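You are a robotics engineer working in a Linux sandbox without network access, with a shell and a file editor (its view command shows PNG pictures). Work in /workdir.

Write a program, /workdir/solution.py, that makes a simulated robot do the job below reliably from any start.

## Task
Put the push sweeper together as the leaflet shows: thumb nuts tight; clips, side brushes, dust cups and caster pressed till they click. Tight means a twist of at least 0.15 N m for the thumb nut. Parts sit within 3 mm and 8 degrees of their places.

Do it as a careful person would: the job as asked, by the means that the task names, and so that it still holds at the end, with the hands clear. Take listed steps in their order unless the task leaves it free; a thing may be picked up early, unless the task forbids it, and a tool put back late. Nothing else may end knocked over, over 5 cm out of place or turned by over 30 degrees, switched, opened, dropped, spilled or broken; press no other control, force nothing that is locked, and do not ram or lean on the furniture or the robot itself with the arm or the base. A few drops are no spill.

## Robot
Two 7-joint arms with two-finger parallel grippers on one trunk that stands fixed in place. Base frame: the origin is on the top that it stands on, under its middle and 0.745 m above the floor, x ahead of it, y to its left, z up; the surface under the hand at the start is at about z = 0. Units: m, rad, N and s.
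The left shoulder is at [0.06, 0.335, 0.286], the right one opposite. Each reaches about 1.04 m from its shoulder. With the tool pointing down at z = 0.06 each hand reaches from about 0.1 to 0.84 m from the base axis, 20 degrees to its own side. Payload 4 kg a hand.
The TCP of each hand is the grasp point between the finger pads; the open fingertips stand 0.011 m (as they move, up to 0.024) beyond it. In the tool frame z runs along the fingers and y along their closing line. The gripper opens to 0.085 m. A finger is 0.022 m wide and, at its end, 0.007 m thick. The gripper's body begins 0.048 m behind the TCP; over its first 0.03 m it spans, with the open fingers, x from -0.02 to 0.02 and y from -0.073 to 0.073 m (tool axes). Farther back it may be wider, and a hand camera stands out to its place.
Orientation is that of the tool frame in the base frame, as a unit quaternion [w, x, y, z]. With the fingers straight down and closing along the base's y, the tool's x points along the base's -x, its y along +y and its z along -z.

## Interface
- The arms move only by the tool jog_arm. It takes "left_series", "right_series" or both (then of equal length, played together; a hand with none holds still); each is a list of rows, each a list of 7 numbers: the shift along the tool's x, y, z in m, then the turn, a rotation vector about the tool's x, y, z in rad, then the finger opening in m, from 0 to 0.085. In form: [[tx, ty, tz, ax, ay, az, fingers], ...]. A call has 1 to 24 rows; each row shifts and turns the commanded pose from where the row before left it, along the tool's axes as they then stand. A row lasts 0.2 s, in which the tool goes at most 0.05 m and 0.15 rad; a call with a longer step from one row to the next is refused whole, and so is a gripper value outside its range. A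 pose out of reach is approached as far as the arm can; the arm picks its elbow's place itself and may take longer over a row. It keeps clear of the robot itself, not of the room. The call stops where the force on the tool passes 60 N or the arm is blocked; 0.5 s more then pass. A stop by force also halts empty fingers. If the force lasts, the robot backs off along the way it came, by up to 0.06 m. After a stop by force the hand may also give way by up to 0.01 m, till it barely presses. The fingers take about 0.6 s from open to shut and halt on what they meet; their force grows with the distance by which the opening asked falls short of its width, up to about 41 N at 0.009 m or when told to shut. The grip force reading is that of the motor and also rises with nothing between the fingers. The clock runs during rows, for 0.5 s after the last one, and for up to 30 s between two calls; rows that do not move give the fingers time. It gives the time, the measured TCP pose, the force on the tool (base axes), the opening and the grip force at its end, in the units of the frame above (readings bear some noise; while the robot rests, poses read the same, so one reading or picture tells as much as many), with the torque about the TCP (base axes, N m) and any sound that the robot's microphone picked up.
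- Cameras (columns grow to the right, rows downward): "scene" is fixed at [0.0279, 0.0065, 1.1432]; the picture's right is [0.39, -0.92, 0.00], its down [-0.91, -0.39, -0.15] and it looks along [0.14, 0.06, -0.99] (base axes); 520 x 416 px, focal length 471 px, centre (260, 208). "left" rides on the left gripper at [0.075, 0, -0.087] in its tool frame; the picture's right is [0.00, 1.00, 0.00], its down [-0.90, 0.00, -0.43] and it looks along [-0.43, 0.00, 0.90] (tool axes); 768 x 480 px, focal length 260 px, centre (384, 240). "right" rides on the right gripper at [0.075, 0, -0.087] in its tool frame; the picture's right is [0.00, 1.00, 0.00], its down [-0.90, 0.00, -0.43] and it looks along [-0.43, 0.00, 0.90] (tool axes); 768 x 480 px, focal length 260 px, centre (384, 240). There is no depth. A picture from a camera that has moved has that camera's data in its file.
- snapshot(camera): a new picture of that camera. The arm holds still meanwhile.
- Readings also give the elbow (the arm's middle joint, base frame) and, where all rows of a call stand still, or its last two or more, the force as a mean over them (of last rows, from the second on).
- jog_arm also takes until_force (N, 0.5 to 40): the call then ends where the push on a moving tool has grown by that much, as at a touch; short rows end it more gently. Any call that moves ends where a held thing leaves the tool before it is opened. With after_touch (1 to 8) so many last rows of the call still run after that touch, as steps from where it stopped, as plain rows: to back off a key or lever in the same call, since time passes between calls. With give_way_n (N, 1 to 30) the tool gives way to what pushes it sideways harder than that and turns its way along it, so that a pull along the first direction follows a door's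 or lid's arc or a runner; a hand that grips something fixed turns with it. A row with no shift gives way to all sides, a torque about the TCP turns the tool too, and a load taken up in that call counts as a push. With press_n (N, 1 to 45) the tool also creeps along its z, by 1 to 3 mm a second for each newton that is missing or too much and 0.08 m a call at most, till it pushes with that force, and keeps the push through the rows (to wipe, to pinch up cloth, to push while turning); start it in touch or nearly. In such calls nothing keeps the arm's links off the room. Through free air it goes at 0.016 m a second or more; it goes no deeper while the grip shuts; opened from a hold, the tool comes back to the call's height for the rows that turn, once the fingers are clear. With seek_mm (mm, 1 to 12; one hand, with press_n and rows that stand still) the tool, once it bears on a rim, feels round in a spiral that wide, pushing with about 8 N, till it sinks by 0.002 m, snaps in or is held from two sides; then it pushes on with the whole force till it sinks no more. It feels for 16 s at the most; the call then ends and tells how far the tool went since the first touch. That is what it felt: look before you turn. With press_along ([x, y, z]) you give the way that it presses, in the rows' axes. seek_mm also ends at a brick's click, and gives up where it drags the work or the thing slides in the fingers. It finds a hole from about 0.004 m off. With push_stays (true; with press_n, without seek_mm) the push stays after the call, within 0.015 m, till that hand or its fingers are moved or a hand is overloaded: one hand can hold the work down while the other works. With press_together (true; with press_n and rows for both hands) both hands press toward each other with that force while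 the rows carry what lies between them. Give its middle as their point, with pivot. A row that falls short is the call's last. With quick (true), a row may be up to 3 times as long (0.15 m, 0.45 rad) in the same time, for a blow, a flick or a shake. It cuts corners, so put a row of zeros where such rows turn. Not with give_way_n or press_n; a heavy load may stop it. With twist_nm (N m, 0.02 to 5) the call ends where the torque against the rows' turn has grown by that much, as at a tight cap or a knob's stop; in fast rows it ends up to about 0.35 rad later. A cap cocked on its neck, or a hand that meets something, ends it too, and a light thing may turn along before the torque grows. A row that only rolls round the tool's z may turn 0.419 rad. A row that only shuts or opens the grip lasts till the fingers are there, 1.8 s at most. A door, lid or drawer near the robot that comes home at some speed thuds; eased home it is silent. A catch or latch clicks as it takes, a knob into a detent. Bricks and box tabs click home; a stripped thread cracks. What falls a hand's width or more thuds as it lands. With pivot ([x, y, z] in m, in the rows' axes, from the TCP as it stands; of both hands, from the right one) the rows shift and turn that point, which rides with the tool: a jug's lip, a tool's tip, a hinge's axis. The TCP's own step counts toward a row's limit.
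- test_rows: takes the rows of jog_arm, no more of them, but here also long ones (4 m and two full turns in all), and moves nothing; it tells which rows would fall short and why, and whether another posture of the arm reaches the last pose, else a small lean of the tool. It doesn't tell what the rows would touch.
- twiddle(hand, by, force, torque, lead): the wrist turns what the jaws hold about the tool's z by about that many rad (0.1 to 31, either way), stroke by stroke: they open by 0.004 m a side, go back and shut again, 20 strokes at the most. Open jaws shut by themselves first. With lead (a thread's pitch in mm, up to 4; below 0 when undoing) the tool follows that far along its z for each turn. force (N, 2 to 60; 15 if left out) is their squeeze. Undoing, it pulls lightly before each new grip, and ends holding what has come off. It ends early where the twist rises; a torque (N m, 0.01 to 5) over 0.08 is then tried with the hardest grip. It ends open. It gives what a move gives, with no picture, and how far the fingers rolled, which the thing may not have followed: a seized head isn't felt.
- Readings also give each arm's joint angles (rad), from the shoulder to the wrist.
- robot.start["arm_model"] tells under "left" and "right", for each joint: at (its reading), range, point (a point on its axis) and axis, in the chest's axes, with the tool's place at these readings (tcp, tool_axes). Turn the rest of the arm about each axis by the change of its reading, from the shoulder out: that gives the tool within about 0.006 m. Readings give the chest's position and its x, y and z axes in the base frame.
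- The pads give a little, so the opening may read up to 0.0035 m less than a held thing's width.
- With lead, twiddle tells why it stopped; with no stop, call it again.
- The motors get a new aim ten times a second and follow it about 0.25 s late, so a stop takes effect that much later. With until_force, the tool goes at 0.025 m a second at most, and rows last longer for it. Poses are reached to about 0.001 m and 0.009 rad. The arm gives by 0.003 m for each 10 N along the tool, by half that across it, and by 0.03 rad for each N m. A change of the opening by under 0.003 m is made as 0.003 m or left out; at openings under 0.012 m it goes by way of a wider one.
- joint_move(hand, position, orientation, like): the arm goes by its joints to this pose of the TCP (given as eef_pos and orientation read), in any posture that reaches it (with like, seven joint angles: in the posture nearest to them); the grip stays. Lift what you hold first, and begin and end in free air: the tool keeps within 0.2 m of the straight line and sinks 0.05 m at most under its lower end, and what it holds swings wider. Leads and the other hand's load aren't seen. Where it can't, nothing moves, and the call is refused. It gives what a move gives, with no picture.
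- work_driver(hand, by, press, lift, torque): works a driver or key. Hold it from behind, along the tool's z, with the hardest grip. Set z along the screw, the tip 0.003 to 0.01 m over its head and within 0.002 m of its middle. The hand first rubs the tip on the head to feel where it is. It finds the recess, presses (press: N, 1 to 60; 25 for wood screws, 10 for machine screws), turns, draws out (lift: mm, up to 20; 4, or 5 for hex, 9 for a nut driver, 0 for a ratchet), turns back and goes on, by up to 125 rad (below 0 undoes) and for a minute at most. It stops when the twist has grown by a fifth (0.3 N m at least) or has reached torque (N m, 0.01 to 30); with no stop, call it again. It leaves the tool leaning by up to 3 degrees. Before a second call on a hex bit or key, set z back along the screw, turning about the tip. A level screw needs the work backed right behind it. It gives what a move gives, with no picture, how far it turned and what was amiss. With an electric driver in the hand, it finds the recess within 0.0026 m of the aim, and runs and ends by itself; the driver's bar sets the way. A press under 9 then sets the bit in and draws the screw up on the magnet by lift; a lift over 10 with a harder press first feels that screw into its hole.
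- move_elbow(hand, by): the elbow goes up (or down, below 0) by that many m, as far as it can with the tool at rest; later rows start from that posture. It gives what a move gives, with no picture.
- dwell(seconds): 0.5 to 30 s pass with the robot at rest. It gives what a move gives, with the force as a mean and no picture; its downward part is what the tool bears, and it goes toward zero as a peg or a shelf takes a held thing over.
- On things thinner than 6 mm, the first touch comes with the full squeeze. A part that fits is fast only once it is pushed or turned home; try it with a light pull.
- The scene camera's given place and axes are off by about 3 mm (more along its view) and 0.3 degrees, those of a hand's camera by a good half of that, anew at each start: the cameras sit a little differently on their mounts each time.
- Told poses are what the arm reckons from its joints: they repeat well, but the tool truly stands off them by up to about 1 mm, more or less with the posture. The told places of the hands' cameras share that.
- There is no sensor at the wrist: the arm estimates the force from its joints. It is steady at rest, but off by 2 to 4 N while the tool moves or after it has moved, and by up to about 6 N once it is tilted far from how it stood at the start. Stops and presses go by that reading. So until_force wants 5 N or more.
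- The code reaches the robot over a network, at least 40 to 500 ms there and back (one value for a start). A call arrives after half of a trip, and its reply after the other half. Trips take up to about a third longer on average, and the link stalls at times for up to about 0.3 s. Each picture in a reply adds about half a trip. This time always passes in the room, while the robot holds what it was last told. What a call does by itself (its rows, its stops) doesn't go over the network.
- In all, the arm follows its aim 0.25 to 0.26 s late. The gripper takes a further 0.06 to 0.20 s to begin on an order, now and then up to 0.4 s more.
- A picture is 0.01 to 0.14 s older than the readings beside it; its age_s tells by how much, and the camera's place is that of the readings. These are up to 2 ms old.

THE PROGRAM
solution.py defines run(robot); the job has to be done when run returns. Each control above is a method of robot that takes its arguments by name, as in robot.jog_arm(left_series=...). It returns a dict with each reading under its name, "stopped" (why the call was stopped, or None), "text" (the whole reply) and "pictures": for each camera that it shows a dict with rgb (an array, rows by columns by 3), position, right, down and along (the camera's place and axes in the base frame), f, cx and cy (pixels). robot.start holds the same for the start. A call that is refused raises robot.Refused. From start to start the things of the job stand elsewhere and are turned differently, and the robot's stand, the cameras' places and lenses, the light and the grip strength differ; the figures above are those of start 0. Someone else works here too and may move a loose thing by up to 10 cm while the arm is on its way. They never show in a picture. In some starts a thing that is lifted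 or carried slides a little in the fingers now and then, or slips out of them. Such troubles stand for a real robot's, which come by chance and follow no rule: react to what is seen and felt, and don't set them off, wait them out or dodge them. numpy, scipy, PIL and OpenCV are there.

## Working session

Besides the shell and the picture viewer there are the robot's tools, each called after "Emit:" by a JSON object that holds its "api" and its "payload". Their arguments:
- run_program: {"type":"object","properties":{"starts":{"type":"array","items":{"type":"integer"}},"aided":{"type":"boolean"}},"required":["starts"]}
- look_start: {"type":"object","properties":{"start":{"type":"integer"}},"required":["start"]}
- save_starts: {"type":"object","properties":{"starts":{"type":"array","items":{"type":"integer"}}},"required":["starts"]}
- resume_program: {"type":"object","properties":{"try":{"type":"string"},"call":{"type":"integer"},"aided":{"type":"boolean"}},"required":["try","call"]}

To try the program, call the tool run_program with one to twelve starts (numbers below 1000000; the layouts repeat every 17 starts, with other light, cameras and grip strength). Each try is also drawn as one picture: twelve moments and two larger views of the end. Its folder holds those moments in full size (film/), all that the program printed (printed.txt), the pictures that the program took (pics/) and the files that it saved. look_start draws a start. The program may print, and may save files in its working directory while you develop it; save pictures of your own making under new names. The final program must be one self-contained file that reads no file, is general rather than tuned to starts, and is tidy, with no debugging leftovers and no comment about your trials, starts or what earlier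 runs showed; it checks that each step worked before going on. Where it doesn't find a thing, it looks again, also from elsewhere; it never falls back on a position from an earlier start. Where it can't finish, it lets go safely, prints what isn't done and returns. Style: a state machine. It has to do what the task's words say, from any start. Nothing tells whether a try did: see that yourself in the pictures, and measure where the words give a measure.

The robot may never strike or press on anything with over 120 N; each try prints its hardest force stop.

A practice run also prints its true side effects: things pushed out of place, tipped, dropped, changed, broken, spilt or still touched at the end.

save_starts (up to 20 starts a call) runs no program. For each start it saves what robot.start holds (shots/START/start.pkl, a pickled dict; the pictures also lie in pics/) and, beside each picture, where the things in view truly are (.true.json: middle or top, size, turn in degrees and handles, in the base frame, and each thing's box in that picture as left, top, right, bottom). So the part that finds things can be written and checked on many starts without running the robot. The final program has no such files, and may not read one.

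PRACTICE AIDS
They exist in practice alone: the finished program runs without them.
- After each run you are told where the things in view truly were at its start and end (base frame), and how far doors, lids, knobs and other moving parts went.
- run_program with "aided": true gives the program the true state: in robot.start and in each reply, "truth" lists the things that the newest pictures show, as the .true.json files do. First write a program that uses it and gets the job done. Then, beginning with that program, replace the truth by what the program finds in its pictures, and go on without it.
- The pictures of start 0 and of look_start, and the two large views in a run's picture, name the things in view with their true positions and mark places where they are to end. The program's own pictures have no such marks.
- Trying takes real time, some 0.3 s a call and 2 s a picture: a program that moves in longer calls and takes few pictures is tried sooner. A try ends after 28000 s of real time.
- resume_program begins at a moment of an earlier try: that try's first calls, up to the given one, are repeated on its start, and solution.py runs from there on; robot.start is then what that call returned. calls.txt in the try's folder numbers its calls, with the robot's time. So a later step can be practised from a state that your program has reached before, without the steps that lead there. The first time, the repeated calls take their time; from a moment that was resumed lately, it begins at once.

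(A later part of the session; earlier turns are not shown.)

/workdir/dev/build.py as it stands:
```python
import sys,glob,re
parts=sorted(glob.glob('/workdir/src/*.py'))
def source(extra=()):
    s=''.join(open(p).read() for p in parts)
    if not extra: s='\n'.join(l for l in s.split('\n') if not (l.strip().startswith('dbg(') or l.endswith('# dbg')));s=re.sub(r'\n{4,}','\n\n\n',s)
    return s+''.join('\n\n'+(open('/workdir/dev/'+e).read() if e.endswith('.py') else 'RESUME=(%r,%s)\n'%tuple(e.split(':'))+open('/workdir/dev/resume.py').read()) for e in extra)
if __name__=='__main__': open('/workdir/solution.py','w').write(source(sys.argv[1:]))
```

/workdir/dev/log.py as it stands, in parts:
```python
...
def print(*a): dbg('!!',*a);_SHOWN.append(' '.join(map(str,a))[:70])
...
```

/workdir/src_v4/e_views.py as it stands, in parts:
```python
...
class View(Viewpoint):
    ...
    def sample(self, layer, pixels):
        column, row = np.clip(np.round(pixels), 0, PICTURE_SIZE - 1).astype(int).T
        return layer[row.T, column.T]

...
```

```bash
cd /workdir; python dev/build.py; cat src/a_head.py src/d_robot.py; sed -n 292,306p src/k_job.py
```

```text
"""Assembles the push sweeper, step by step as its leaflet shows.

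The hands' cameras find the shell and the parts by fitting their shapes to the pictures (Scout). For each part an arm
and a grasp are chosen, with a stop on the table where it has to be turned over or change hands (Planner). The state
machine (Job) takes it, feels it into its place, presses it till it clicks or screws it tight, and checks that it sits
before it goes on to the next one.
"""
import itertools
import math
import re
from contextlib import suppress
from dataclasses import dataclass, field, replace
from enum import Enum, auto
from functools import lru_cache, partial

import cv2
import numpy as np
from scipy.sparse.csgraph import dijkstra
from scipy.spatial import ConvexHull, QhullError
from scipy.spatial.transform import Rotation

MM = 0.001
DEG = math.pi / 180
EX, EY, EZ = np.eye(3)
DOWN = np.diag([-1.0, 1.0, -1.0])


# ---------------------------------------------------------------- rigid motions

def turn(vector):
    """The rotation matrix of a rotation vector."""
    return cv2.Rodrigues(np.asarray(vector, float))[0]


def turn_of(matrix):
    """The rotation vector of a rotation matrix or of a frame."""
    return Rotation.from_matrix(matrix[:3, :3]).as_rotvec()


def pose(place=(0, 0, 0), axes=np.eye(3)):
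    result = np.eye(4)
    result[:3, :3], result[:3, 3] = axes, place
    return result


def spun(vector):
    return pose(axes=turn(vector))


def flat_pose(x, y, yaw, z=0.0):
    return pose((x, y, z), turn(EZ * yaw))


def inverse(frame):
    return pose(-frame[:3, :3].T @ frame[:3, 3], frame[:3, :3].T)


def apply(frame, points):
    return np.asarray(points, float) @ frame[:3, :3].T + frame[:3, 3]


def shifted(frame, by):
    return pose(frame[:3, 3] + by, frame[:3, :3])


def nudged(frame, step, about):
    """The frame shifted by step[:3] and turned by step[3:] about a point."""
    spin = turn(step[3:])
    return pose(about + spin @ (frame[:3, 3] - about) + step[:3], spin @ frame[:3, :3])


def yaw_of(frame):
    return math.atan2(frame[1, 0], frame[0, 0])


def norm(vector):
    return np.sqrt(np.einsum("...i,...i", vector, vector))


def unit(vector):
    return vector / (norm(vector)[..., None] + 1e-12)


def arc(cosine):
    return np.arccos(np.clip(cosine, -1, 1))


def angle_between(a, b):
    return arc(unit(a) @ unit(b))


def aligning(a, b):
    """The least rotation that takes the direction a to the direction b."""
    axis = np.cross(a, b)
    if norm(axis) < 1e-9:
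        axis = np.cross(a, EX if abs(unit(a)[0]) < 0.9 else EY)
    return turn(unit(axis) * angle_between(a, b))


# ---------------------------------------------------------------- the robot's body

FULL_OPEN = 0.085
CAMERA = pose((0.075, 0, -0.0874), turn(EY * -0.445) @ turn(EZ * math.pi / 2))
FOCAL, PICTURE_SIZE = 260.0, np.array([768, 480])
POLE = Thing(Shape([rod(50, 0, 90, sides=12), box(-110, 70, -34, 34, 86, 122),
                    prism(circle(22, sides=8), 100, 700, top=circle(22, -145, sides=8)),
                    box(-220, 20, -110, 110, 700, 950)]), np.eye(4))
HAND_BULK = Shape([box(-22, 22, -76, 76, -105, 26), box(-60, 100, -55, 55, -190, -80)])


def tip_reach(opening):
    """How far the fingertips stand beyond the TCP; they swing on links 57.5 mm long."""
    return math.sqrt(0.0575 ** 2 - (opening / 2 - 0.0057) ** 2) - 0.033


@lru_cache(maxsize=None)
def hand_shape(opening_mm):
    """The gripper as its camera sees it, in the tool's frame."""
    half, tip = opening_mm / 2, tip_reach(opening_mm * MM) / MM
    links = np.float32([(half + 1, tip - 38), (half + 15, tip - 37), (half + 32, tip - 46),
                        (70, -80), (70, -105), (5, -105), (5, -75)])
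    solids = [box(-17, 17, -32, 32, -105, -54), rod(39, -160, -100, sides=12)]
    for s in (1, -1):
        solids += [box(-11, 11, s * half, s * (half + 7.5), tip - 38, tip),
                   box(-9, 9, s * (half + 7), s * (half + 13), tip - 45, tip - 6.5),
                   prism(cv2.convexHull(links)[:, 0] * (s, 1), -19.5, 19.5, 0)]
    return Shape(solids)


@lru_cache(maxsize=None)
def hand_beads(opening_mm):
    """Balls (x, y, z, radius) that fill the gripper, in the tool's frame."""
    half, tip = opening_mm / 2, tip_reach(opening_mm * MM) / MM
    finger = [(x, half + y, tip - 0.5, 0.5) for x in (-10.5, -3.5, 3.5, 10.5) for y in (0.5, 7)]
    finger += [(x, half + 3.75, tip - z, 3.75) for x in (-7.5, 0, 7.5) for z in (4, 11, 18, 26)]
    finger += [(x, half + y, tip - z, r) for x in (-4.5, 4.5) for y, z, r in ((9, 10, 4), (11, 20, 7))]
    finger += [(0, half + 14, tip - 33, 12), (0, half + 17, tip - 48, 18)]
    finger += [(0, 43 + half / 6, z, 22) for z in (-62, -88)]
    body = [(0, 0, -72, 20), (0, 0, -95, 30), (0, 0, -122, 42), (-42, 0, -103, 28),
            (79, 10, -99, 23), (79, -10, -99, 23), (52, 22, -152, 36), (52, -22, -152, 36)]
    return np.vstack([finger, np.multiply(finger, (1, -1, 1, 1)), body]) * MM


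@lru_cache(maxsize=None)
def link_shape(length_mm, radius_mm):
    return Shape([rod(radius_mm, -0.8 * radius_mm, length_mm + 0.8 * radius_mm, sides=10)])


def link(start, end, radius_mm):
    return Thing(link_shape(round(norm(end - start) / 0.01) * 10, radius_mm), pose(start, aligning(EZ, end - start)))


class Chain:
    """One arm's kinematics, from the model that the robot gives."""

    # the joints between which balls are strung, the share of the way for each ball, their radius
    LIMBS = ((1, 3, (0.3, 0.47, 0.65, 0.82, 1), 0.066), (3, 5, (0.2, 0.4, 0.6, 0.8), 0.056),
             (5, 6, (0, 0.4, 0.75), 0.05))
    UPPER_BEADS, LIMB_BEADS = 5, 12

    def __init__(self, start, side):
        model, chest = start["arm_model"][side], np.array(start["chest position"])
        self.zero, self.limits = np.array(model["at"]), np.array(model["range"])
        self.points, self.axes = np.array(model["point"]) + chest, unit(np.array(model["axis"]))
        self.tool = pose(model["tcp"] + chest, Rotation.from_matrix(np.transpose(model["tool_axes"])).as_matrix())
        points, tools = self.forward(np.zeros((1, 7)))
        self.shoulder = np.r_[points[0, 0, :2], points[0, 1, 2]]
        self.upper, self.fore, self.hand = np.diff([*points[0, [1, 3, 5], 2], tools[0, 2, 3]])
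        turned = [self.forward(np.eye(7)[[k]] * 0.1)[1][0] @ inverse(tools[0]) for k in range(7)]
        self.senses = np.sign([turn_of(frame).sum() for frame in turned])

    def forward(self, postures):
        """The joints' places and the tool's frame for each row of joint angles."""
        axes, place = np.eye(3)[None], np.zeros((len(postures), 3))
        points = []
        for point, axis, angles in zip(self.points, self.axes, (postures - self.zero).T):
            points.append(axes @ point + place)
            axes = axes @ Rotation.from_rotvec(angles[:, None] * axis).as_matrix()
            place = points[-1] - axes @ point
        frames = np.tile(np.eye(4), (len(postures), 1, 1))
        frames[:, :3, :3], frames[:, :3, 3] = axes, place
        return np.stack(points, 1), frames @ self.tool

    def solve(self, tools):
        """Joint angles with the elbow straight up, and how far (rad) they are inside the joints' ranges."""
        wrist = tools[:, :3, 3] - self.hand * tools[:, :3, 2] - self.shoulder
        out, heading = norm(wrist[:, :2]), np.arctan2(wrist[:, 1], wrist[:, 0])
        bend = (out ** 2 + wrist[:, 2] ** 2 - self.upper ** 2 - self.fore ** 2) / (2 * self.upper * self.fore)
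        elbow = np.arccos(np.clip(bend, -1, 1))
        lift = np.arctan2(out, wrist[:, 2]) - np.arctan2(self.fore * np.sin(elbow),
                                                         self.upper + self.fore * np.cos(elbow))
        forearm = Rotation.from_euler("ZY", np.c_[heading, lift + elbow]).as_matrix()
        rest = forearm.transpose(0, 2, 1) @ tools[:, :3, :3] @ turn(EZ * math.pi)
        sign = np.where(rest[:, 0, 2] < 0, -1, 1)
        postures = np.c_[heading, lift, 0 * lift, elbow, np.arctan2(sign * rest[:, 1, 2], sign * rest[:, 0, 2]),
                         sign * np.arccos(np.clip(rest[:, 2, 2], -1, 1)),
                         np.arctan2(sign * rest[:, 2, 1], -sign * rest[:, 2, 0])] * self.senses
        slack = np.minimum(postures - self.limits[:, 0], self.limits[:, 1] - postures)
        slack[:, 3] = np.minimum(slack[:, 3], elbow - 0.25)
        slack[:, 6] -= 0.1
        return postures, np.minimum(slack.min(1), 3 * (out - 0.12))

    def beads(self, postures, opening):
        """The centres (posture, ball, xyz) and the radii of balls that fill the arm and its hand."""
        points, tools = self.forward(postures)
        hand = hand_beads(round(opening / MM))
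        centres = [points[:, [a]] + (points[:, [b]] - points[:, [a]]) * np.reshape(shares, (1, -1, 1))
                   for a, b, shares, _ in self.LIMBS]
        centres.append(hand[:, :3] @ tools[:, :3, :3].transpose(0, 2, 1) + tools[:, None, :3, 3])
        radii = [radius for _, _, shares, radius in self.LIMBS for _ in shares]
        return np.concatenate(centres, 1), np.r_[radii, hand[:, 3]]

    def column(self):
        return link(self.shoulder * (1, 1, 0), self.shoulder, 52)

    def raised_arm(self):
        return link(self.shoulder, self.shoulder + EZ * self.upper, 85)

    def limbs(self, posture):
        points = self.forward(posture[None])[0][0]
        return [link(points[1], points[3], 68), link(points[3], points[5], 60), link(points[5], points[6], 50)]
        load, axes = arm.load.at(tool @ arm.load.frame), arm.level_axes
        outline = Outline(view, load)
        stayed = outline.agreement(settle([outline], load, leeway((0.4, 0.4, 0.7), (0.5, 1, 1)), axes, (3, 2, 2)))
        choices = [refit(view, load, leeway((along, 0, down), (0, 14, 0)),
                         leeway((along + 0.3, 0.4, down + 0.3), (0.5, 8, 1)), axes) for along, down in ((0, 8), (5, 0))]
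        choices = [(agreement - 0.06 * order, frame) for order, (frame, agreement) in enumerate(choices)
                   if load.at(frame).centre[2] < load.centre[2] + MM]
        agreement, frame = max(choices, key=lambda choice: choice[0], default=(0, load.frame))
        shift, twist = load.offset_from(frame)
        has_slid = agreement > max(stayed + 0.18, 0.5) and (shift > 1.2 * MM or twist > 3 * DEG)
        dbg('  load', round(stayed, 2), round(agreement, 2), ((load.at(frame).centre - load.centre) @ axes / MM).round(1), round(twist / DEG, 1), round(arm.opening / MM, 1), 'SLID' * int(has_slid))
        load = load.at(frame) if has_slid else load
        if load.shape.radius > 0.04:        # a long part shows even how it has settled
            frame, agreement = fit(view, load, leeway((1.5, 0.5, 2), (1, 3, 1.5)), axes)
            dbg('  settled', round(agreement, 2), ((load.at(frame).centre - load.centre) @ axes / MM).round(1), (turn_of(frame @ inverse(load.frame)) @ axes / DEG).round(1))
```

```bash
cd /workdir; cat src/j_scout.py
```

```text
# ---------------------------------------------------------------- keeping track of what is on the table

SEEN_IN_PASSING = leeway((10, 10, 0.7), (0.25, 0.25, 10))
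ELBOW_ROOM, LEAST_ROOM = 0.105, 0.06


class Scout:
    """Looks round with the hands' cameras and keeps the room's list of things up to date."""

    def __init__(self, room, arms):
        self.room, self.arms = room, arms
        self.cells = table_grid(0.03)[0]
        self.unseen = np.zeros(len(self.cells))
        self.surroundings = ELBOW_ROOM
        self.dismissed, self.has_lost_shell = [], False

    def stake_out(self, thing, radius):
        """A thing shows that there is room about it and table under it."""
        room, is_part = self.room, isinstance(thing, Part)
        room.widen(thing.centre if is_part else thing.corners, radius)
        if not is_part or thing.is_at_table_height:
            room.on_table = np.vstack([room.on_table, thing.corners[::7, :2]])

    # ---- what one view tells

    def track_shell(self, view, others=()):
        """Fits the shell to the view, as far as that shows it."""
        shell, hiding = self.room.shell, self.room.fitted + list(others)
        shell = shell.at(flat_pose(*shell.frame[:2, 3], yaw_of(shell.frame)))
        share = view.shows(apply(shell.frame, SHELL.points[::20]), others).mean()
        if share < 0.05:
            return

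        def fitted_from(frame):
            return fit_shell(view, frame, self.room.contents, SEEN_IN_PASSING, others)

        frame, agreement = fitted_from(shell.frame)
        if agreement < 0.55 and share > 0.15:
            fingers = apply(view.told @ inverse(CAMERA), np.zeros(3))
            moved, better = max((fitted_from(sweep(view, shell, np.arange(-15, 15.1, 1.5) * DEG, 19, hiding, about))
                                 for about in (shell.centre, fingers)), key=lambda result: result[1])
            frame, agreement = (moved, better) if better > agreement + 0.05 else (frame, agreement)
        dbg('  shell', round(share, 2), round(agreement, 2), off(frame, shell.frame)) if agreement < 0.55 or norm(frame - shell.frame)[:3].max() > 0.02 else 0
        if agreement > 0.42:
            self.room.shell = shell.at(frame)
        elif share > 0.15:
            self.has_lost_shell = True
            raise Setback("the shell doesn't show where it should be")

    def find_shell_again(self):
        """Looks for the shell from higher up, round about where it last was."""
        room, views = self.room, []
        probes = room.shell.centre + lattice((0.24, 0.24, 0), 0.04)

        def merit(viewpoint):
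            novelty = min([norm(view.eye - viewpoint.eye) for view in views] + [0.2])
            return viewpoint.shows(probes).mean() * novelty

        for _ in range(4):
            views.append(self.best_view(
                self.arms, lambda arm: arm.postures_about(room.shell.centre, 700, (0, 0.15), (0.2, 0.3), 0.3), merit))
            frame, agreement = find_shell(views, room.contents, room.fixtures())
            dbg('  found shell', round(agreement, 2), off(frame, room.shell.frame))
            if agreement > 0.45:
                room.shell, self.has_lost_shell, self.dismissed = Thing(SHELL, frame), False, []
                return self.stake_out(room.shell, LEAST_ROOM)
        raise Setback("the shell is not to be found")

    def notice(self, view, held=()):
        """Takes in all that a view shows; gives the score of each part that is in it."""
        room = self.room
        self.track_shell(view, held)
        finder = Finder(view, [Thing(SHELL_BULK, room.shell.frame), *held], room.wanted)
        scores = {}
        for sighting in filter(self.is_likely, finder.parts(room.loose)):
            part = self.take_in(sighting, view.eye)
            if part:
                scores[part] = sighting.score
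        for part in room.loose:
            if part not in scores and finder.misses(part):
                dbg('  missed', part.kind.name, part.centre, round(part.evidence, 2))
                room.parts.remove(part)
                if part.is_sure:
                    self.doubt(part.centre, 0.15)
            elif part in scores and part.is_sure:
                self.stake_out(part, self.surroundings)
        self.unseen[self.covered_by(view)] *= 0.1
        dbg('  notice', [f'{p.kind.name[:7]}{s:.2f}' + '^' * (not p.is_upright) for p, s in scores.items()])
        return scores

    def is_likely(self, part):
        foot = part.centre[None] * (1, 1, 0) + EZ * MM
        things = self.room.fixtures() + [arm.chain.column() for arm in self.arms]
        return all(thing.distance(foot)[0] > 0 for thing in things)

    def take_in(self, new, eye):
        """Merges a sighting with what is known to lie there; gives the part that it stands for, if any."""
        rivals = [old for old in self.room.loose if old.overlaps(new)]
        part = max((old for old in rivals if old.kind is new.kind), key=lambda old: old.trust, default=new)
        if any(old is not part and (old.studied or old.trust + 0.3 * old.evidence > new.trust + 0.3 * part.evidence)
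               for old in rivals):
            return None
        self.room.parts = [old for old in self.room.parts if old not in rivals] + [part]
        if all(norm(eye - other) > 0.03 for other in part.eyes):
            part.evidence = min(part.evidence + max(new.score - new.kind.doubt, 0), 1)
            part.eyes += (eye,)
        shift, twist = part.offset_from(new.frame)
        is_near = new.seen_from < 0.3
        if part.studied and not (is_near and shift > 7 * MM and new.score > new.kind.doubt + 0.15):
            return part
        if twist > 25 * DEG and 0.7 * part.trust < new.trust < part.trust / 0.7:
            part.evidence = min(part.evidence, 0.3)
        if is_near or new.trust > part.trust:
            part.move_to(new.frame)
            part.score, part.seen_from, part.studied, part.askew = new.score, new.seen_from, False, False
        return part

    # ---- looking for things

    def covered_by(self, viewpoint):
        """The cells of the table that a camera sees well."""
        distances = norm(self.cells - viewpoint.eye)
        seen = (distances < 0.5) & (viewpoint.eye[2] > 0.6 * distances) & (self.unseen > 0)
        seen[seen] = viewpoint.shows(self.cells[seen], [Thing(SHELL_BULK, self.room.shell.frame)], 0.015)
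        return seen

    def doubt(self, around, spread):
        """Marks the table about a point as wanting a look."""
        cells, room = self.cells, self.room
        near = np.min([norm((cells - arm.chain.shoulder)[:, :2]) for arm in self.arms], 0) < 0.8
        free = np.all([thing.distance(cells + EZ * 0.01) > 0.01 for thing in room.fixtures() + room.clutter()], 0)
        before = apply(inverse(room.leaflet.frame), cells)[:, 0] < 0.2
        want = np.exp(-(norm((cells - around)[:, :2]) / spread) ** 2) * near * free * before
        self.unseen = np.maximum(self.unseen, want * (want > 0.1))

    def best_view(self, arms, draw, merit):
        """Takes a picture from the best of the postures that are drawn for these arms."""
        choices = []
        for arm in arms:
            postures, tools = draw(arm)
            free = norm((tools[:, :3, 3] - arm.other.chain.shoulder)[:, :2]) > 0.28
            free[free] = arm.has_room(postures[free]) if free.any() else []
            for posture, tool in zip(postures[free][:80], tools[free]):
                viewpoint = Viewpoint(tool @ CAMERA, arm.blockers(posture, tool, FULL_OPEN, with_other=False))
                effort = 0.4 * arm.parked + 0.03 * np.abs(posture - arm.posture).max()
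                choices.append((merit(viewpoint) * (1 - effort), arm, tool))
        if not choices:
            raise NoView("there is no room to take a look")
        _, arm, tool = max(choices, key=lambda choice: choice[0])
        arm.other.park([tool])
        arm.travel(tool)
        arm.open_wide()
        return arm.look()

    def look_round(self, arms=None):
        """Takes in the view that shows most of what has not been seen."""
        self.notice(self.best_view(
            arms or self.arms, lambda arm: arm.postures_about(arm.chain.shoulder, 1800, (0.15, 0.6), (0.2, 0.3), 0.5),
            lambda viewpoint: self.unseen @ self.covered_by(viewpoint)))

    def views_of(self, point, spread, count=3):
        """Near views of what lies about a point, from different sides."""
        probes, views = point + lattice((spread, spread, 0), spread / 2), []
        hiding = [thing for thing in self.room.obstacles() if thing.distance(point[None])[0] > 5 * MM]

        def merit(viewpoint):
            novelty = min([angle_between(view.eye - point, viewpoint.eye - point) for view in views] + [50 * DEG])
            steepness = min(unit(viewpoint.eye - point)[2], 0.85)
            shown = viewpoint.shows(probes, hiding, 6 * MM).mean()
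            return (shown * steepness) ** 2 * (novelty + 0.1) / max(norm(viewpoint.eye - point), 0.19 + spread / 2)

        for _ in range(count):
            views.append(self.best_view(
                self.arms, lambda arm: arm.postures_about(point, 700, (0, 0.22), (0.08, 0.18), 0.45), merit))
            self.track_shell(views[-1])
        return views

    def accept(self, part):
        """Enters a part that has been found in several views, unless it shows too poorly."""
        dbg('  located', part.kind.name, round(part.score, 2), part.centre, 'up', part.frame[2, :3], 'askew' * part.askew)
        if part.score < max(part.kind.doubt - 0.1, 0.3) or any(
                old.kind is part.kind and old.overlaps(part) for old in self.room.fitted):
            return False
        part.evidence = 0.5
        self.room.parts = [old for old in self.room.parts if old.fitted or old.studied or not old.overlaps(part)]
        self.room.parts.append(part)
        self.stake_out(part, self.surroundings)
        return True

    def study(self, part):
        """Settles from several sides what a part is, and how it lies."""
        room, kind = self.room, part.kind
        part.evidence = min(part.evidence, 0.3)
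        self.dismissed.append(part)
        views = self.views_of(part.centre, 0.7 * part.shape.radius)
        room.parts.remove(part)
        others = [thing for thing in room.obstacles() if thing.distance(part.centre[None], 0.15)[0] < 0.15]
        alike = [k for k in room.wanted if k is kind or {k, kind} == {SMALL_GEAR, CASTER}]
        found = max((Locator(k, views, others).at_rest(part.centre) for k in alike), key=lambda p: p.score)
        if found.score < 0.65 and any(thing.distance(found.corners).min() < 8 * MM for thing in others):
            leaning = Locator(kind, views, others).askew(part.centre + lattice((0.025, 0.025, 0.02), 4 * MM))
            found = leaning if leaning.score > found.score + 0.08 else found
        if self.accept(found):
            self.dismissed.remove(part)
        else:
            for view in views:
                self.notice(view)

    def rummage(self, kind, point, spread):
        """Looks for a part that may have come to lie on other things or in the shell."""
        point = point * (1, 1, 0) + EZ * 0.03
        views = self.views_of(point, 0.7 * spread, 4)
        doubtful = [part for part in self.room.loose if not part.is_sure]
        others = [thing for thing in self.room.obstacles()
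                  if thing not in doubtful and thing.distance(point[None], 0.3)[0] < 2 * spread]
        found = Locator(kind, views, others).askew(point + lattice((spread, spread, 0.025), 5 * MM))
        if not self.accept(found):
            for view in views:
                self.notice(view)

    def at_place(self, part, views):
        """The part as the views show it at or straight above the place where it is meant to be, or None."""
        kind, hiding = part.kind, self.room.fitted + [self.room.shell]
        half = min(kind.entry, 10 * MM) / 2
        raised = part.at(shifted(part.frame, EZ * (half - MM)))
        outlines = [Outline(view, raised, hiding) for view in views]
        spans = np.r_[0, 0, half + MM, 0, 0, min(kind.period / 2, 0.3) * (kind.spins is ROUND)]
        frames = [settle(outlines, part.at(start), leeway((0.5, 0.5, 3), (2, 2, 5)), reaches=(3, 2, 2))
                  for start in [part.frame] + [outline.search(raised, spans) for outline in outlines]]
        agreements = [np.mean([outline.agreement(frame) for outline in outlines]) for frame in frames]
        best = np.argmax(np.add(agreements, 0.03 * (np.arange(len(frames)) == 0)))
        found = replace(part, frame=frames[best], score=agreements[best], evidence=0.5, studied=True)
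        dbg('  placed', kind.name, len(views), np.round(agreements, 2), off(found.frame, part.frame))
        colouring = Locator(kind, views, hiding).colouring(found)
        dbg('  colour', len(colouring), round(colouring.mean(), 2))
        least = 0.7 if kind is COVER or len(colouring) > 15 and colouring.mean() < 0.25 else 0.4
        return found if found.score > least and found.height_over(part.frame) is not None else None

    def calibrate(self, arm):
        """Finds how the camera sits on its hand, by looking at the shell from all sides."""
        room, views = self.room, []
        for height, heading in ((0.16, 0), (0.1, 90), (0.16, 180), (0.1, 270)):
            tools = np.array([room.shell.frame @ flat_pose(x, y, (heading + off) * DEG) @ pose((0.02, 0, height), DOWN)
                              for x, y in ((0, 0), (0, 0.07), (0, -0.07), (0.07, 0), (-0.07, 0))
                              for off in (0, -20, 20, -40, 40)])
            postures, slack = arm.chain.solve(tools)
            usable = (slack > 0.1) & arm.has_room(postures)
            if usable.any():
                arm.other.park([tools[usable.argmax()]])
                arm.travel(tools[usable.argmax()])
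                views.append(arm.look())
        if len(views) < 2:
            raise Setback(f"the {arm.side} hand can't get over the shell")
        frame, mount = find_shell(views)[0], arm.mount
        for _ in range(2):
            mount, frame, agreement = calibrate(views, Thing(SHELL, frame), mount)
        dbg('calibrated', arm.side, len(views), (mount[:3, 3] / MM).round(2), (turn_of(mount) / MM).round(1), round(agreement, 2))
        room.shell = Thing(SHELL, frame)
        if agreement < 0.35:
            raise Setback(f"the {arm.side} camera's views of the shell don't agree")
        arm.mount, arm.calibrated = mount, True
        return views
```

```bash
cd /workdir; cat src/i_plan.py; ls runs | tail -5; head -c 2500 runs/034_start113380/log.txt
```

```text
# ---------------------------------------------------------------- choosing an arm and a grasp

CARRY_HEIGHT = 0.074
WIDE_PLAY, CLOSE_PLAY = 5 * MM, 2 * MM
SECOND_TRIP, TURNING_TRIP = 1.0, 5.0         # costs
STROKE = 120 * DEG              # the turn that a nut is given in one grip


def rise_of(thing):
    """How far a thing has to be lifted to pass over all the others."""
    return max(CARRY_HEIGHT - thing.corners[:, 2].min(), 0.03)


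def backed_off(tools, rise):
    """The poses from which open fingers come down: straight above, but in the plane of their pads."""
    way = EZ - tools[..., :3, 1] * tools[..., 2:3, 1]
    result = tools.copy()
    result[..., :3, 3] += way * rise / np.maximum(way[..., 2:], 0.5)
    return result


def poise(tools, openings, weight):
    """The cost of the tool's lean, for rows of poses with one opening each; infinite where it meets the table."""
    lean, slant = arc(-tools[..., 2, 2]), np.abs(tools[..., 2, 1])
    cost = np.where((lean < 72 * DEG) & (slant < 0.75), weight * lean ** 2 + 5 * slant ** 2, math.inf)
    for opening in np.unique(openings):
        beads, chosen = hand_beads(round(opening / MM)), np.isfinite(cost) & (openings == opening)[:, None]
        heights = (tools[chosen][:, 2, :3] @ beads[:, :3].T + tools[chosen][:, 2, 3:] - beads[:, 3]).min(1)
        cost[chosen] += np.where(heights > 0.7 * MM, np.maximum(1 - heights / (3 * MM), 0), math.inf)
    return cost


@lru_cache(maxsize=None)
def landings(kind):
    """The ways to set a part down: its frames when it is let go, those in which it then rests, and their costs."""
    ways = (EX,) if kind.spins is ROUND else (EX, -EX, EY, -EY)
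    choices = [(rest, rest, TURNING_TRIP * trips) for rest, trips in zip(kind.rests, kind.trips)]
    choices += [(spun(way * angle * DEG) @ kind.rests[0], kind.rests[0], 1.5 * angle / max(kind.rights_itself, 30))
                for angle in range(10, kind.rights_itself + 1, 10) for way in ways]
    frames, rests, costs = zip(*((frame @ spin, rest @ spin, cost)
                                 for frame, rest, cost in choices for spin in kind.spins))
    frames = [shifted(frame, -EZ * apply(frame, kind.shape.corners)[:, 2].min()) for frame in frames]
    return np.array(frames), np.array(rests), np.array(costs)


@dataclass(eq=False)
class Plan:
    """One trip of one part."""
    arm: Arm
    part: Part
    grasp: np.ndarray           # the tool in the part's frame
    width: float
    goal: np.ndarray            # the part's frame at the end, in the shell's frame if it goes to a place
    cost: float
    place: np.ndarray = None
    play: float = WIDE_PLAY     # between the part and each open finger, where it is taken


def cheapest(plans):
    return min((plan for plan in plans if plan and math.isfinite(plan.cost)), key=lambda plan: plan.cost, default=None)


class Planner:
    """Finds the easiest way to bring a part to a place, by way of a spot on the table where that helps."""

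    def __init__(self, room, arms):
        self.room, self.arms = room, arms
        self.failures = []

    def shun(self, arm, tool):
        """Makes poses like this one dearer from now on."""
        self.failures.append((arm, tool))

    def costs(self, arm, tools, openings, rise, things, weight):
        """The cost of coming down to each pose; the rows of poses have one opening each."""
        cost = poise(tools, openings, weight)
        for tool in [tool for failed, tool in self.failures if failed is arm]:
            near = norm(tools[..., :3, 3] - tool[:3, 3]) < 0.04
            cost += near * (0.3 + 1.5 * (np.sum(tools[..., :3, :3] * tool[:3, :3], (-2, -1)) > 2.6))
        for (height, share), opening in itertools.product(((0, 1), (0.012, 0), (rise, 1)), np.unique(openings)):
            usable = np.isfinite(cost) & (openings == opening)[:, None]
            strain = arm.strain(backed_off(tools[usable], height), opening, things)
            cost[usable] += strain if share else np.where(np.isfinite(strain), 0, math.inf)
        return cost

    def taking(self, arm, part, grasps, play, others):
        """The cost of each grasp (row) in each of its turns (column) on a part that lies so."""
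        tools = part.frame @ part.kind.spins @ grasps.frames[:, None]
        return self.costs(arm, tools, grasps.widths + 2 * play, rise_of(part), others + [part], 1.5)

    def can_take(self, plan):
        """Whether the planned grasp is still free."""
        part, opening = plan.part, np.array([plan.width + 2 * plan.play])
        return math.isfinite(self.costs(plan.arm, (part.frame @ plan.grasp)[None, None], opening, rise_of(part),
                                        self.room.obstacles(part) + [part], 0)[0, 0])

    def placing(self, arm, kind, grasps, place, others):
        """The same for a part in its place."""
        there = Thing(kind.shape, self.room.shell.frame @ place)
        tools = there.frame @ kind.spins @ grasps.frames[:, None]
        cost = self.costs(arm, tools, grasps.widths + 2 * CLOSE_PLAY, rise_of(there), others, 6)
        steps = range(-1, round(STROKE / math.tau * len(ROUND)) + 2) if kind.threaded else [0]
        return np.mean([np.roll(cost, step, 1) for step in steps], 0)

    def pressing(self, arm, part, shifts=np.zeros((1, 3))):
        """The pose in which shut fingers bear on the top of a part, with room for these shifts of it; or None."""
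        top = part.corners[part.corners[:, 2] > part.corners[:, 2].max() - 0.5 * MM].mean(0)
        tools = (pose(top) @ ROUND @ from_above(0, 0).frames[:, None]).reshape(-1, 4, 4)
        moved = np.array([pose(shift) @ tools for shift in shifts])
        cost = self.costs(arm, moved, np.zeros(len(shifts)), rise_of(part), self.room.obstacles(part), 10).mean(0)
        cost += 0.1 * (3 - np.sum(tools[:, :3, :3] * arm.tool[:3, :3], (1, 2)))
        return tools[cost.argmin()] if np.isfinite(cost).any() else None

    def best(self, parts, places, may_stage=True):
        """The next trip toward putting one of the parts into one of the places, or None."""
        kind = parts[0].kind
        placings = [(arm, place, self.placing(arm, kind, kind.grasps, place, self.room.obstacles()))
                    for arm in self.arms for place in places]
        least = min(placing.min() for _, _, placing in placings)
        for play, grasps in itertools.product((WIDE_PLAY, CLOSE_PLAY), (kind.grasps, kind.pinches)):
            plan = cheapest(self.direct(part, placings, play, self.room.obstacles(part))
                            for part in parts if part.is_upright)
            if plan and (plan.cost < least + SECOND_TRIP + 0.8 or not may_stage):
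                return plan
            staged = [self.staging(arm, part, grasps, play, placings) for part in parts for arm in self.arms
                      if part.is_upright or grasps is kind.pinches]
            plan = cheapest([plan] + staged)
            if plan:
                return plan
        return None

    def nipping(self, parts):
        """A trip to a free spot for one of the parts, taken by its very edge; or None."""
        return cheapest(self.staging(arm, part, part.kind.nips, CLOSE_PLAY, []) for part in parts for arm in self.arms)

    def dragging(self, part):
        """A short way along which shut fingers can draw a part, if possible to where it can be grasped; or None."""
        others, points = self.room.obstacles(part), apply(part.frame, part.shape.points) + EZ * MM
        choices = []
        for way in np.insert(circle(1, sides=16), 2, 0, 1):
            shifts = np.arange(0, 26, 2)[:, None] * MM * way
            gaps = np.array([np.min([thing.distance(points + shift) for thing in others], 0) for shift in shifts])
            inland = self.room.inland(part.centre + shifts)
            is_free = (gaps.min(1) > min(gaps[0].min(), 0) - 0.5 * MM) & (inland > min(inland[0], 0.03) - MM)
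            free = np.logical_and.accumulate(is_free).sum()
            for k in (free // 2, free - 1) * int(free > 2):
                roominess = np.minimum(gaps[k], 0.02).mean() + norm(shifts[k]) * self.arms[0].chance.uniform(0, 0.1)
                choices.append((roominess, shifts[k]))
        shifts = [shift for _, shift in sorted(choices, key=lambda choice: -choice[0])]

        def frees(shift):
            moved, grasps = part.at(shifted(part.frame, shift)), part.kind.pinches + part.kind.nips
            return any(np.isfinite(self.taking(arm, moved, grasps, CLOSE_PLAY, others)).any() for arm in self.arms)

        for shift in itertools.chain(filter(frees, shifts[:12]), shifts):
            for arm in self.arms:
                tool = self.pressing(arm, part, np.linspace(0, shift, 4))
                if tool is not None:
                    return Plan(arm, part, inverse(part.frame) @ tool, 0, shifted(part.frame, shift), 0, play=0)
        return None

    def direct(self, part, placings, play, others):
        """The best trip from where a part stands straight to a place."""
        kind, plans = part.kind, []
        takings = {arm: self.taking(arm, part, kind.grasps, play, others) for arm in self.arms}
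        for arm, place, placing in placings:
            costs = takings[arm].min(1) + placing.min(1)
            row = costs.argmin()
            first, last = kind.spins[takings[arm][row].argmin()], kind.spins[placing[row].argmin()]
            plans.append(Plan(arm, part, first @ kind.grasps.frames[row], kind.grasps.widths[row],
                              place @ last @ inverse(first), costs[row], place, play))
        return cheapest(plans)

    def staging(self, arm, part, grasps, play, placings):
        """The best trip of this arm that leaves the part lying better than it does."""
        taking = self.taking(arm, part, grasps, play, self.room.obstacles(part))
        rows = np.flatnonzero(np.isfinite(taking.min(1)))
        holds = Grasps(part.kind.spins[taking.argmin(1)] @ grasps.frames, grasps.widths)[rows]
        plan = self.setting_down(arm, part, holds, taking.min(1)[rows], placings) if len(rows) else None
        return plan and replace(plan, play=play)

    def setting_down(self, arm, part, holds, so_far, placings=()):
        """The best of these holds, with a spot and a way to put the part on the table."""
        frames, rests, extra = landings(part.kind)
        others, spots = self.room.obstacles(part), self.free_spots(part)
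        openings = holds.widths + 2 * WIDE_PLAY
        rough = so_far[:, None] + extra + poise(frames @ holds.frames[:, None], openings, 1.5)
        rows, columns = np.unravel_index(np.argsort(rough, None), rough.shape)
        firsts = np.sort(np.unique(rows * 100 + np.round(extra[columns] * 10), return_index=True)[1])[:12]
        rows, columns = rows[firsts], columns[firsts]
        goals = spots @ frames[columns, None]
        costs = self.costs(arm, goals @ holds.frames[rows, None], openings[rows], CARRY_HEIGHT, others, 1.5)
        costs += (so_far[rows] + extra[columns] + SECOND_TRIP)[:, None]
        plans = []
        for spot in np.argsort(costs.min(0))[::2 if part.kind.spins is ROUND else 1][:24]:
            k = costs[:, spot].argmin()
            if not costs[k, spot] + 1 < min([plan.cost for plan in plans], default=math.inf):
                break
            staged = Part(part.shape, spots[spot] @ rests[columns[k]], part.kind)
            onward = self.outlook(staged, extra[columns[k]], placings, others) if placings else 0
            hold = holds[rows[k]]
            plans.append(Plan(arm, part, hold.frames, hold.widths, goals[k, spot], costs[k, spot] + onward))
        return cheapest(plans)

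    def outlook(self, part, awkwardness, placings, others):
        """Roughly how hard it will be to get any farther with a part that lies so."""
        if part.is_upright:
            plan = self.direct(part, placings, WIDE_PLAY, others)
            return min(plan.cost, 4) if plan else 4
        frames, _, extra = landings(part.kind)
        pinches, better = part.kind.pinches, extra < awkwardness
        putting = poise(frames[better] @ pinches.frames[:, None], pinches.widths + 2 * WIDE_PLAY, 1.5)
        putting = (putting + extra[better] % TURNING_TRIP).min(1)
        rows = np.isfinite(putting)
        return min([5] + [(self.taking(arm, part, pinches[rows], WIDE_PLAY, others).min(1) + putting[rows]).min() - 2
                          for arm in self.arms if rows.any()])

    def free_spots(self, part):
        """Frames, turned every way, on free spots of the table that both arms reach well."""
        room, cells = self.room, table_grid(0.02)[0]
        things = [t for t in room.clutter() + room.fixtures() if t is not part] + [a.chain.column() for a in self.arms]
        girth = min(part.shape.radius, 0.04 if part.shape.radius > 0.06 else 0.06)
        spine = np.linspace(-1, 1, 5)[:, None] * EY * (part.shape.radius - girth)

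        def gaps_at(points):
            """The room left round the part's footprint; hardly any toward the edge of the known table."""
            gaps = np.min([thing.distance(points + EZ * 0.002, 0.2) for thing in things], 0) - girth
            return np.where(room.inland(points) > 0.5 * girth, gaps, -1)

        cells = cells[gaps_at(cells) > -1]
        reaches = np.abs([norm((cells - arm.chain.shoulder)[:, :2]) - 0.43 for arm in self.arms])
        spots = []
        for yaw in np.arange(0, 180, 30) * DEG:
            gaps = np.min([gaps_at(cells + offset) for offset in np.unique(spine @ turn(EZ * yaw).T, axis=0)], 0)
            costs = reaches.max(0) + 0.5 * reaches.min(0) + 4 * np.maximum(0.045 - gaps, 0) + 100 * (gaps < 0.012)
            for _ in range(7):
                cell = cells[costs.argmin()]
                spots += [(costs.min(), flat_pose(*cell[:2], yaw + flip)) for flip in (0, math.pi)]
                costs[norm(cells - cell) < 0.09] = math.inf
        limit = max(100, min(cost for cost, _ in spots) + 0.05)
        return np.array([spot for cost, spot in spots if cost < limit])

    def way_out(self, arm):
        """The shift after which the part in the fingers can rise without catching under anything."""
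        part, hand = arm.carried, hand_beads(round(arm.opening / MM))
        things = [thing for thing in self.room.obstacles() if thing.distance(part.centre[None], 0.1)[0] < 0.1]
        points = np.vstack([apply(part.frame, part.shape.points[::2]), apply(arm.tool, hand[:, :3])])
        radii = np.r_[np.zeros(len(points) - len(hand)), hand[:, 3]]

        def catching(shift):
            lengths = np.arange(2.5, 50, 2.5)[:, None] * MM
            path = np.minimum(lengths, norm(shift)) * unit(shift) + np.maximum(lengths - norm(shift), 0) * EZ
            swept = (points + path[:, None]).reshape(-1, 3)
            gaps = np.array([(thing.distance(swept).reshape(len(path), -1) - radii).min(1) for thing in things])
            return np.sum(np.maximum(1 - gaps / MM, 0) ** 2) + 0.3 * norm(shift[:2]) / MM

        return min([EZ * 0.01] + [np.r_[spot, up] * MM for out in (6, 12, 20) for up in (3, 8, 15)
                                  for spot in circle(out, sides=8)], key=catching)

    def onward(self, plan, places):
        """A new goal for the part in the fingers: one of the places if that can be, else the table."""
        arm, kind = plan.arm, plan.part.kind
        hold, plans = Grasps(inverse(arm.load.frame)[None], np.array([plan.width])), []
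        for place in places:
            costs = self.placing(arm, kind, hold, place, self.room.obstacles())[0]
            plans.append(replace(plan, goal=place @ kind.spins[costs.argmin()], cost=costs.min(), place=place))
        return cheapest(plans) or self.setting_down(arm, plan.part, hold, np.zeros(1))
032_start779743
032_start804127
032_start87941
033_start113380
034_start113380
[1386] CHOOSE 3735.7
[1386] SEARCH 3735.7
[1391]   shell 0.46 0.45 [-0.03 -0.23 -0.14] [ 0.1 -0.2 -0.1]
[1393]   shell 0.42 0.39 [0.34 0.21 0.46] [ 0.1 -0.1 -0.1]
[1393] !! SEARCH: the shell doesn't show where it should be
[1393] RECOVER 3764.7
[1393] FIND_SHELL 3764.7
[1395]   found shell 0.58 [0.25 0.41 0.14] [-0.1  0.2 -0.1]
[1395] CHOOSE 3769.6
[1395] SEARCH 3769.6
[1399]   shell 0.7 0.52 [-0.45 -0.36  0.1 ] [ 0.  -0.   0.1]
[1401]   located cover 0.36 [ 0.317 -0.033  0.041] up [-0.941 -0.006  0.337] askew
[1401]   notice ['dust cu0.85^', 'thumb n0.91']
[1401]   shell 0.7 0.52 [-0.45 -0.36  0.1 ] [ 0.  -0.   0.1]
[1401]   notice ['thumb n0.83']
[1401]   notice ['thumb n0.92']
[1401] CHOOSE 3783.1
[1401] SEARCH 3783.1
[1405]   notice ['side br0.79', 'thumb n0.93', 'caster0.74^']
[1405] CHOOSE 3808.0
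[1405] SEARCH 3808.0
[1408]   notice ['dust cu0.90^', 'dust cu0.64^', 'thumb n0.92']
[1408] CHOOSE 3816.5
[1408] SEARCH 3816.5
[1411]   notice ['dust cu0.91']
[1411] CHOOSE 3839.0
[1411] SEARCH 3839.0
[1418]   shell 0.97 0.47 [-0.55 -0.15 -0.4 ] [ 0.  -0.1 -0.1]
[1420]   located cover 0.87 [0.312 0.112 0.035] up [-0.007 -0.    -1.   ] askew
[1420] CHOOSE 3875.7
[1420] PLAN cover left 1.22 [0.061 0.    0.035] [0.312 0.112 0.035] w 46.0 lean 0 0
[1420] APPROACH 3875.7
[1421] RELEASE 3892.3
[1422] CHECK 3893.7
[1423]   placed cover 1 [0.95 0.95] [-0.71  0.02 -0.54] [-0.1 -0.2  0.5]
[1423]   colour 80 0.99
[1423] RECORD 3893.7
[1423] CHOOSE 3893.7
[1423] PLAN thumb nut right 0.33 [ 0.061 -0.027  0.037] [ 0.317 -0.153  0.008] w 25.2 lean 0 0
[1423] APPROACH 3893.7
[1426]   notice ['dust cu0.73', 'thumb n0.84']
[1426]   seen 0.84 True [ 0.21  0.22 -0.  ] [-0.   0.  -0.1]
[1426] GRASP 3907.5
[1428]   close 0.86 [ 0.08  0.02 -0.01] [ 0.  -0.   0.2]
[1437]   width 24.7 missed [ 0.53 -0.03 -0.38] [-0.1 -0.1  0.1] [ 0.3 -0.2  1.4]
[1438] ALIGN 3923.4
[1440]   load 0.88 0.89 [-0.  -0.1 -0.1] 0.1 24.7 
[1440]   seat [-0.58 -0.57  0.28] [-0.   0.1  0.1]
[1442]   load 0.94 0.94 [-0.1 -0.1 -0.1] 0.1 24.7 
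[1442]   seat [ 0.26 -0.02  0.27] [-0.1  0.1 -0. ]
[1442] INSERT 3927.7
[1444]   insert 0 gap 5.0 [0.4 0.3] [ 0.5 -1.9  1.3]
[1444] START_THREAD 3930.4
[1445]   started 4.8 [-2.  -2.7  9.4] 0.189
[1445] RELEASE 3934.3
[1449] CHECK 3939.5
[1450]   placed thumb nut 1 [0.27 0.86] [ 0.03 -0.21  5.57] [ 0.2 -0.2  0.2]
[1450]   colour 81 0.99
[1450] SCREW_DOWN 3939.5
[1453]   placed thumb nut 1 [0.23 0.86] [ 0.2  -0.11  5.58] [ 0.3 -0.2 -0.6]
[1453]   colour 81 0.95
[1453]   gap
```

```bash
cd /workdir; python dev/build.py log.py; python -c "
import random
random.seed()
L=random.sample(range(17),12)
print([17*random.randrange(100,58000)+l for l in L], L)"; cat dev/log.py | head -70
```

```text
[216443, 481617, 751695, 833071, 367550, 826158, 378656, 870751, 872741, 594031, 699326, 103891] [16, 7, 6, 3, 10, 9, 15, 11, 12, 0, 14, 4]
import pickle, time as _time, traceback
LOG={'views':[],'calls':[]}
np.set_printoptions(suppress=True,linewidth=200,precision=3)
import builtins
_F=open('log.txt','w');_SHOWN=[]
def dbg(*a): builtins.print(f'[{len(LOG["calls"])}]',*a,file=_F,flush=True)
def print(*a): dbg('!!',*a);_SHOWN.append(' '.join(map(str,a))[:70])
_call=Arm.call
def _logged_call(self,control,aim=None,**a):
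    try: r=_call(self,control,aim,**a)
    except Slip: LOG['calls'].append((control,a,{k:v for k,v in self.reading.items() if k not in('pictures','arm_model')}));raise
    LOG['calls'].append((control,a,{k:v for k,v in r.items() if k not in('pictures',)}))
    for l in r['text'].split('\n'):
        if l.startswith('heard'): dbg('   ',l)
    return r
Arm.call=_logged_call
_view_of=Arm.view_of
def _logged_view(self,picture):
    room=self.room
    LOG['views'].append(dict(n=len(LOG['calls']),side=self.side,mount=self.mount,reading={k:v for k,v in self.reading.items() if k not in('pictures','arm_model','text')},
        shell=room.shell and room.shell.frame,leaflet=room.leaflet and room.leaflet.frame,pos=picture['position'],open={k.name:len(v) for k,v in room.open_places.items()},bounds=room.bounds.copy(),on_table=room.on_table,stands=[(next(k.name for k in KINDS if k.stand is t.shape),t.frame) for t in room.stands],
        parts=[(p.kind.name,p.frame,p.fitted,p.score,p.seen_from,p.evidence,p.eyes,p.studied,p.askew) for p in room.parts],load=self.load and (self.load.kind.name,self.load.frame)))
    v=_view_of(self,picture); v.n=len(LOG['calls']); return v
Arm.view_of=_logged_view
_run=run
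def run(robot):
    LOG['start']={k:v for k,v in robot.start.items() if k!='pictures'}
    try: _run(robot)
    except Exception: dbg(traceback.format_exc());builtins.print(traceback.format_exc()[-500:])
    pickle.dump(LOG,open('log.pkl','wb')); builtins.print(len(_SHOWN),'msgs:',' | '.join(list(dict.fromkeys(_SHOWN))[-4:]),'cpu',round(_time.process_time()))
```

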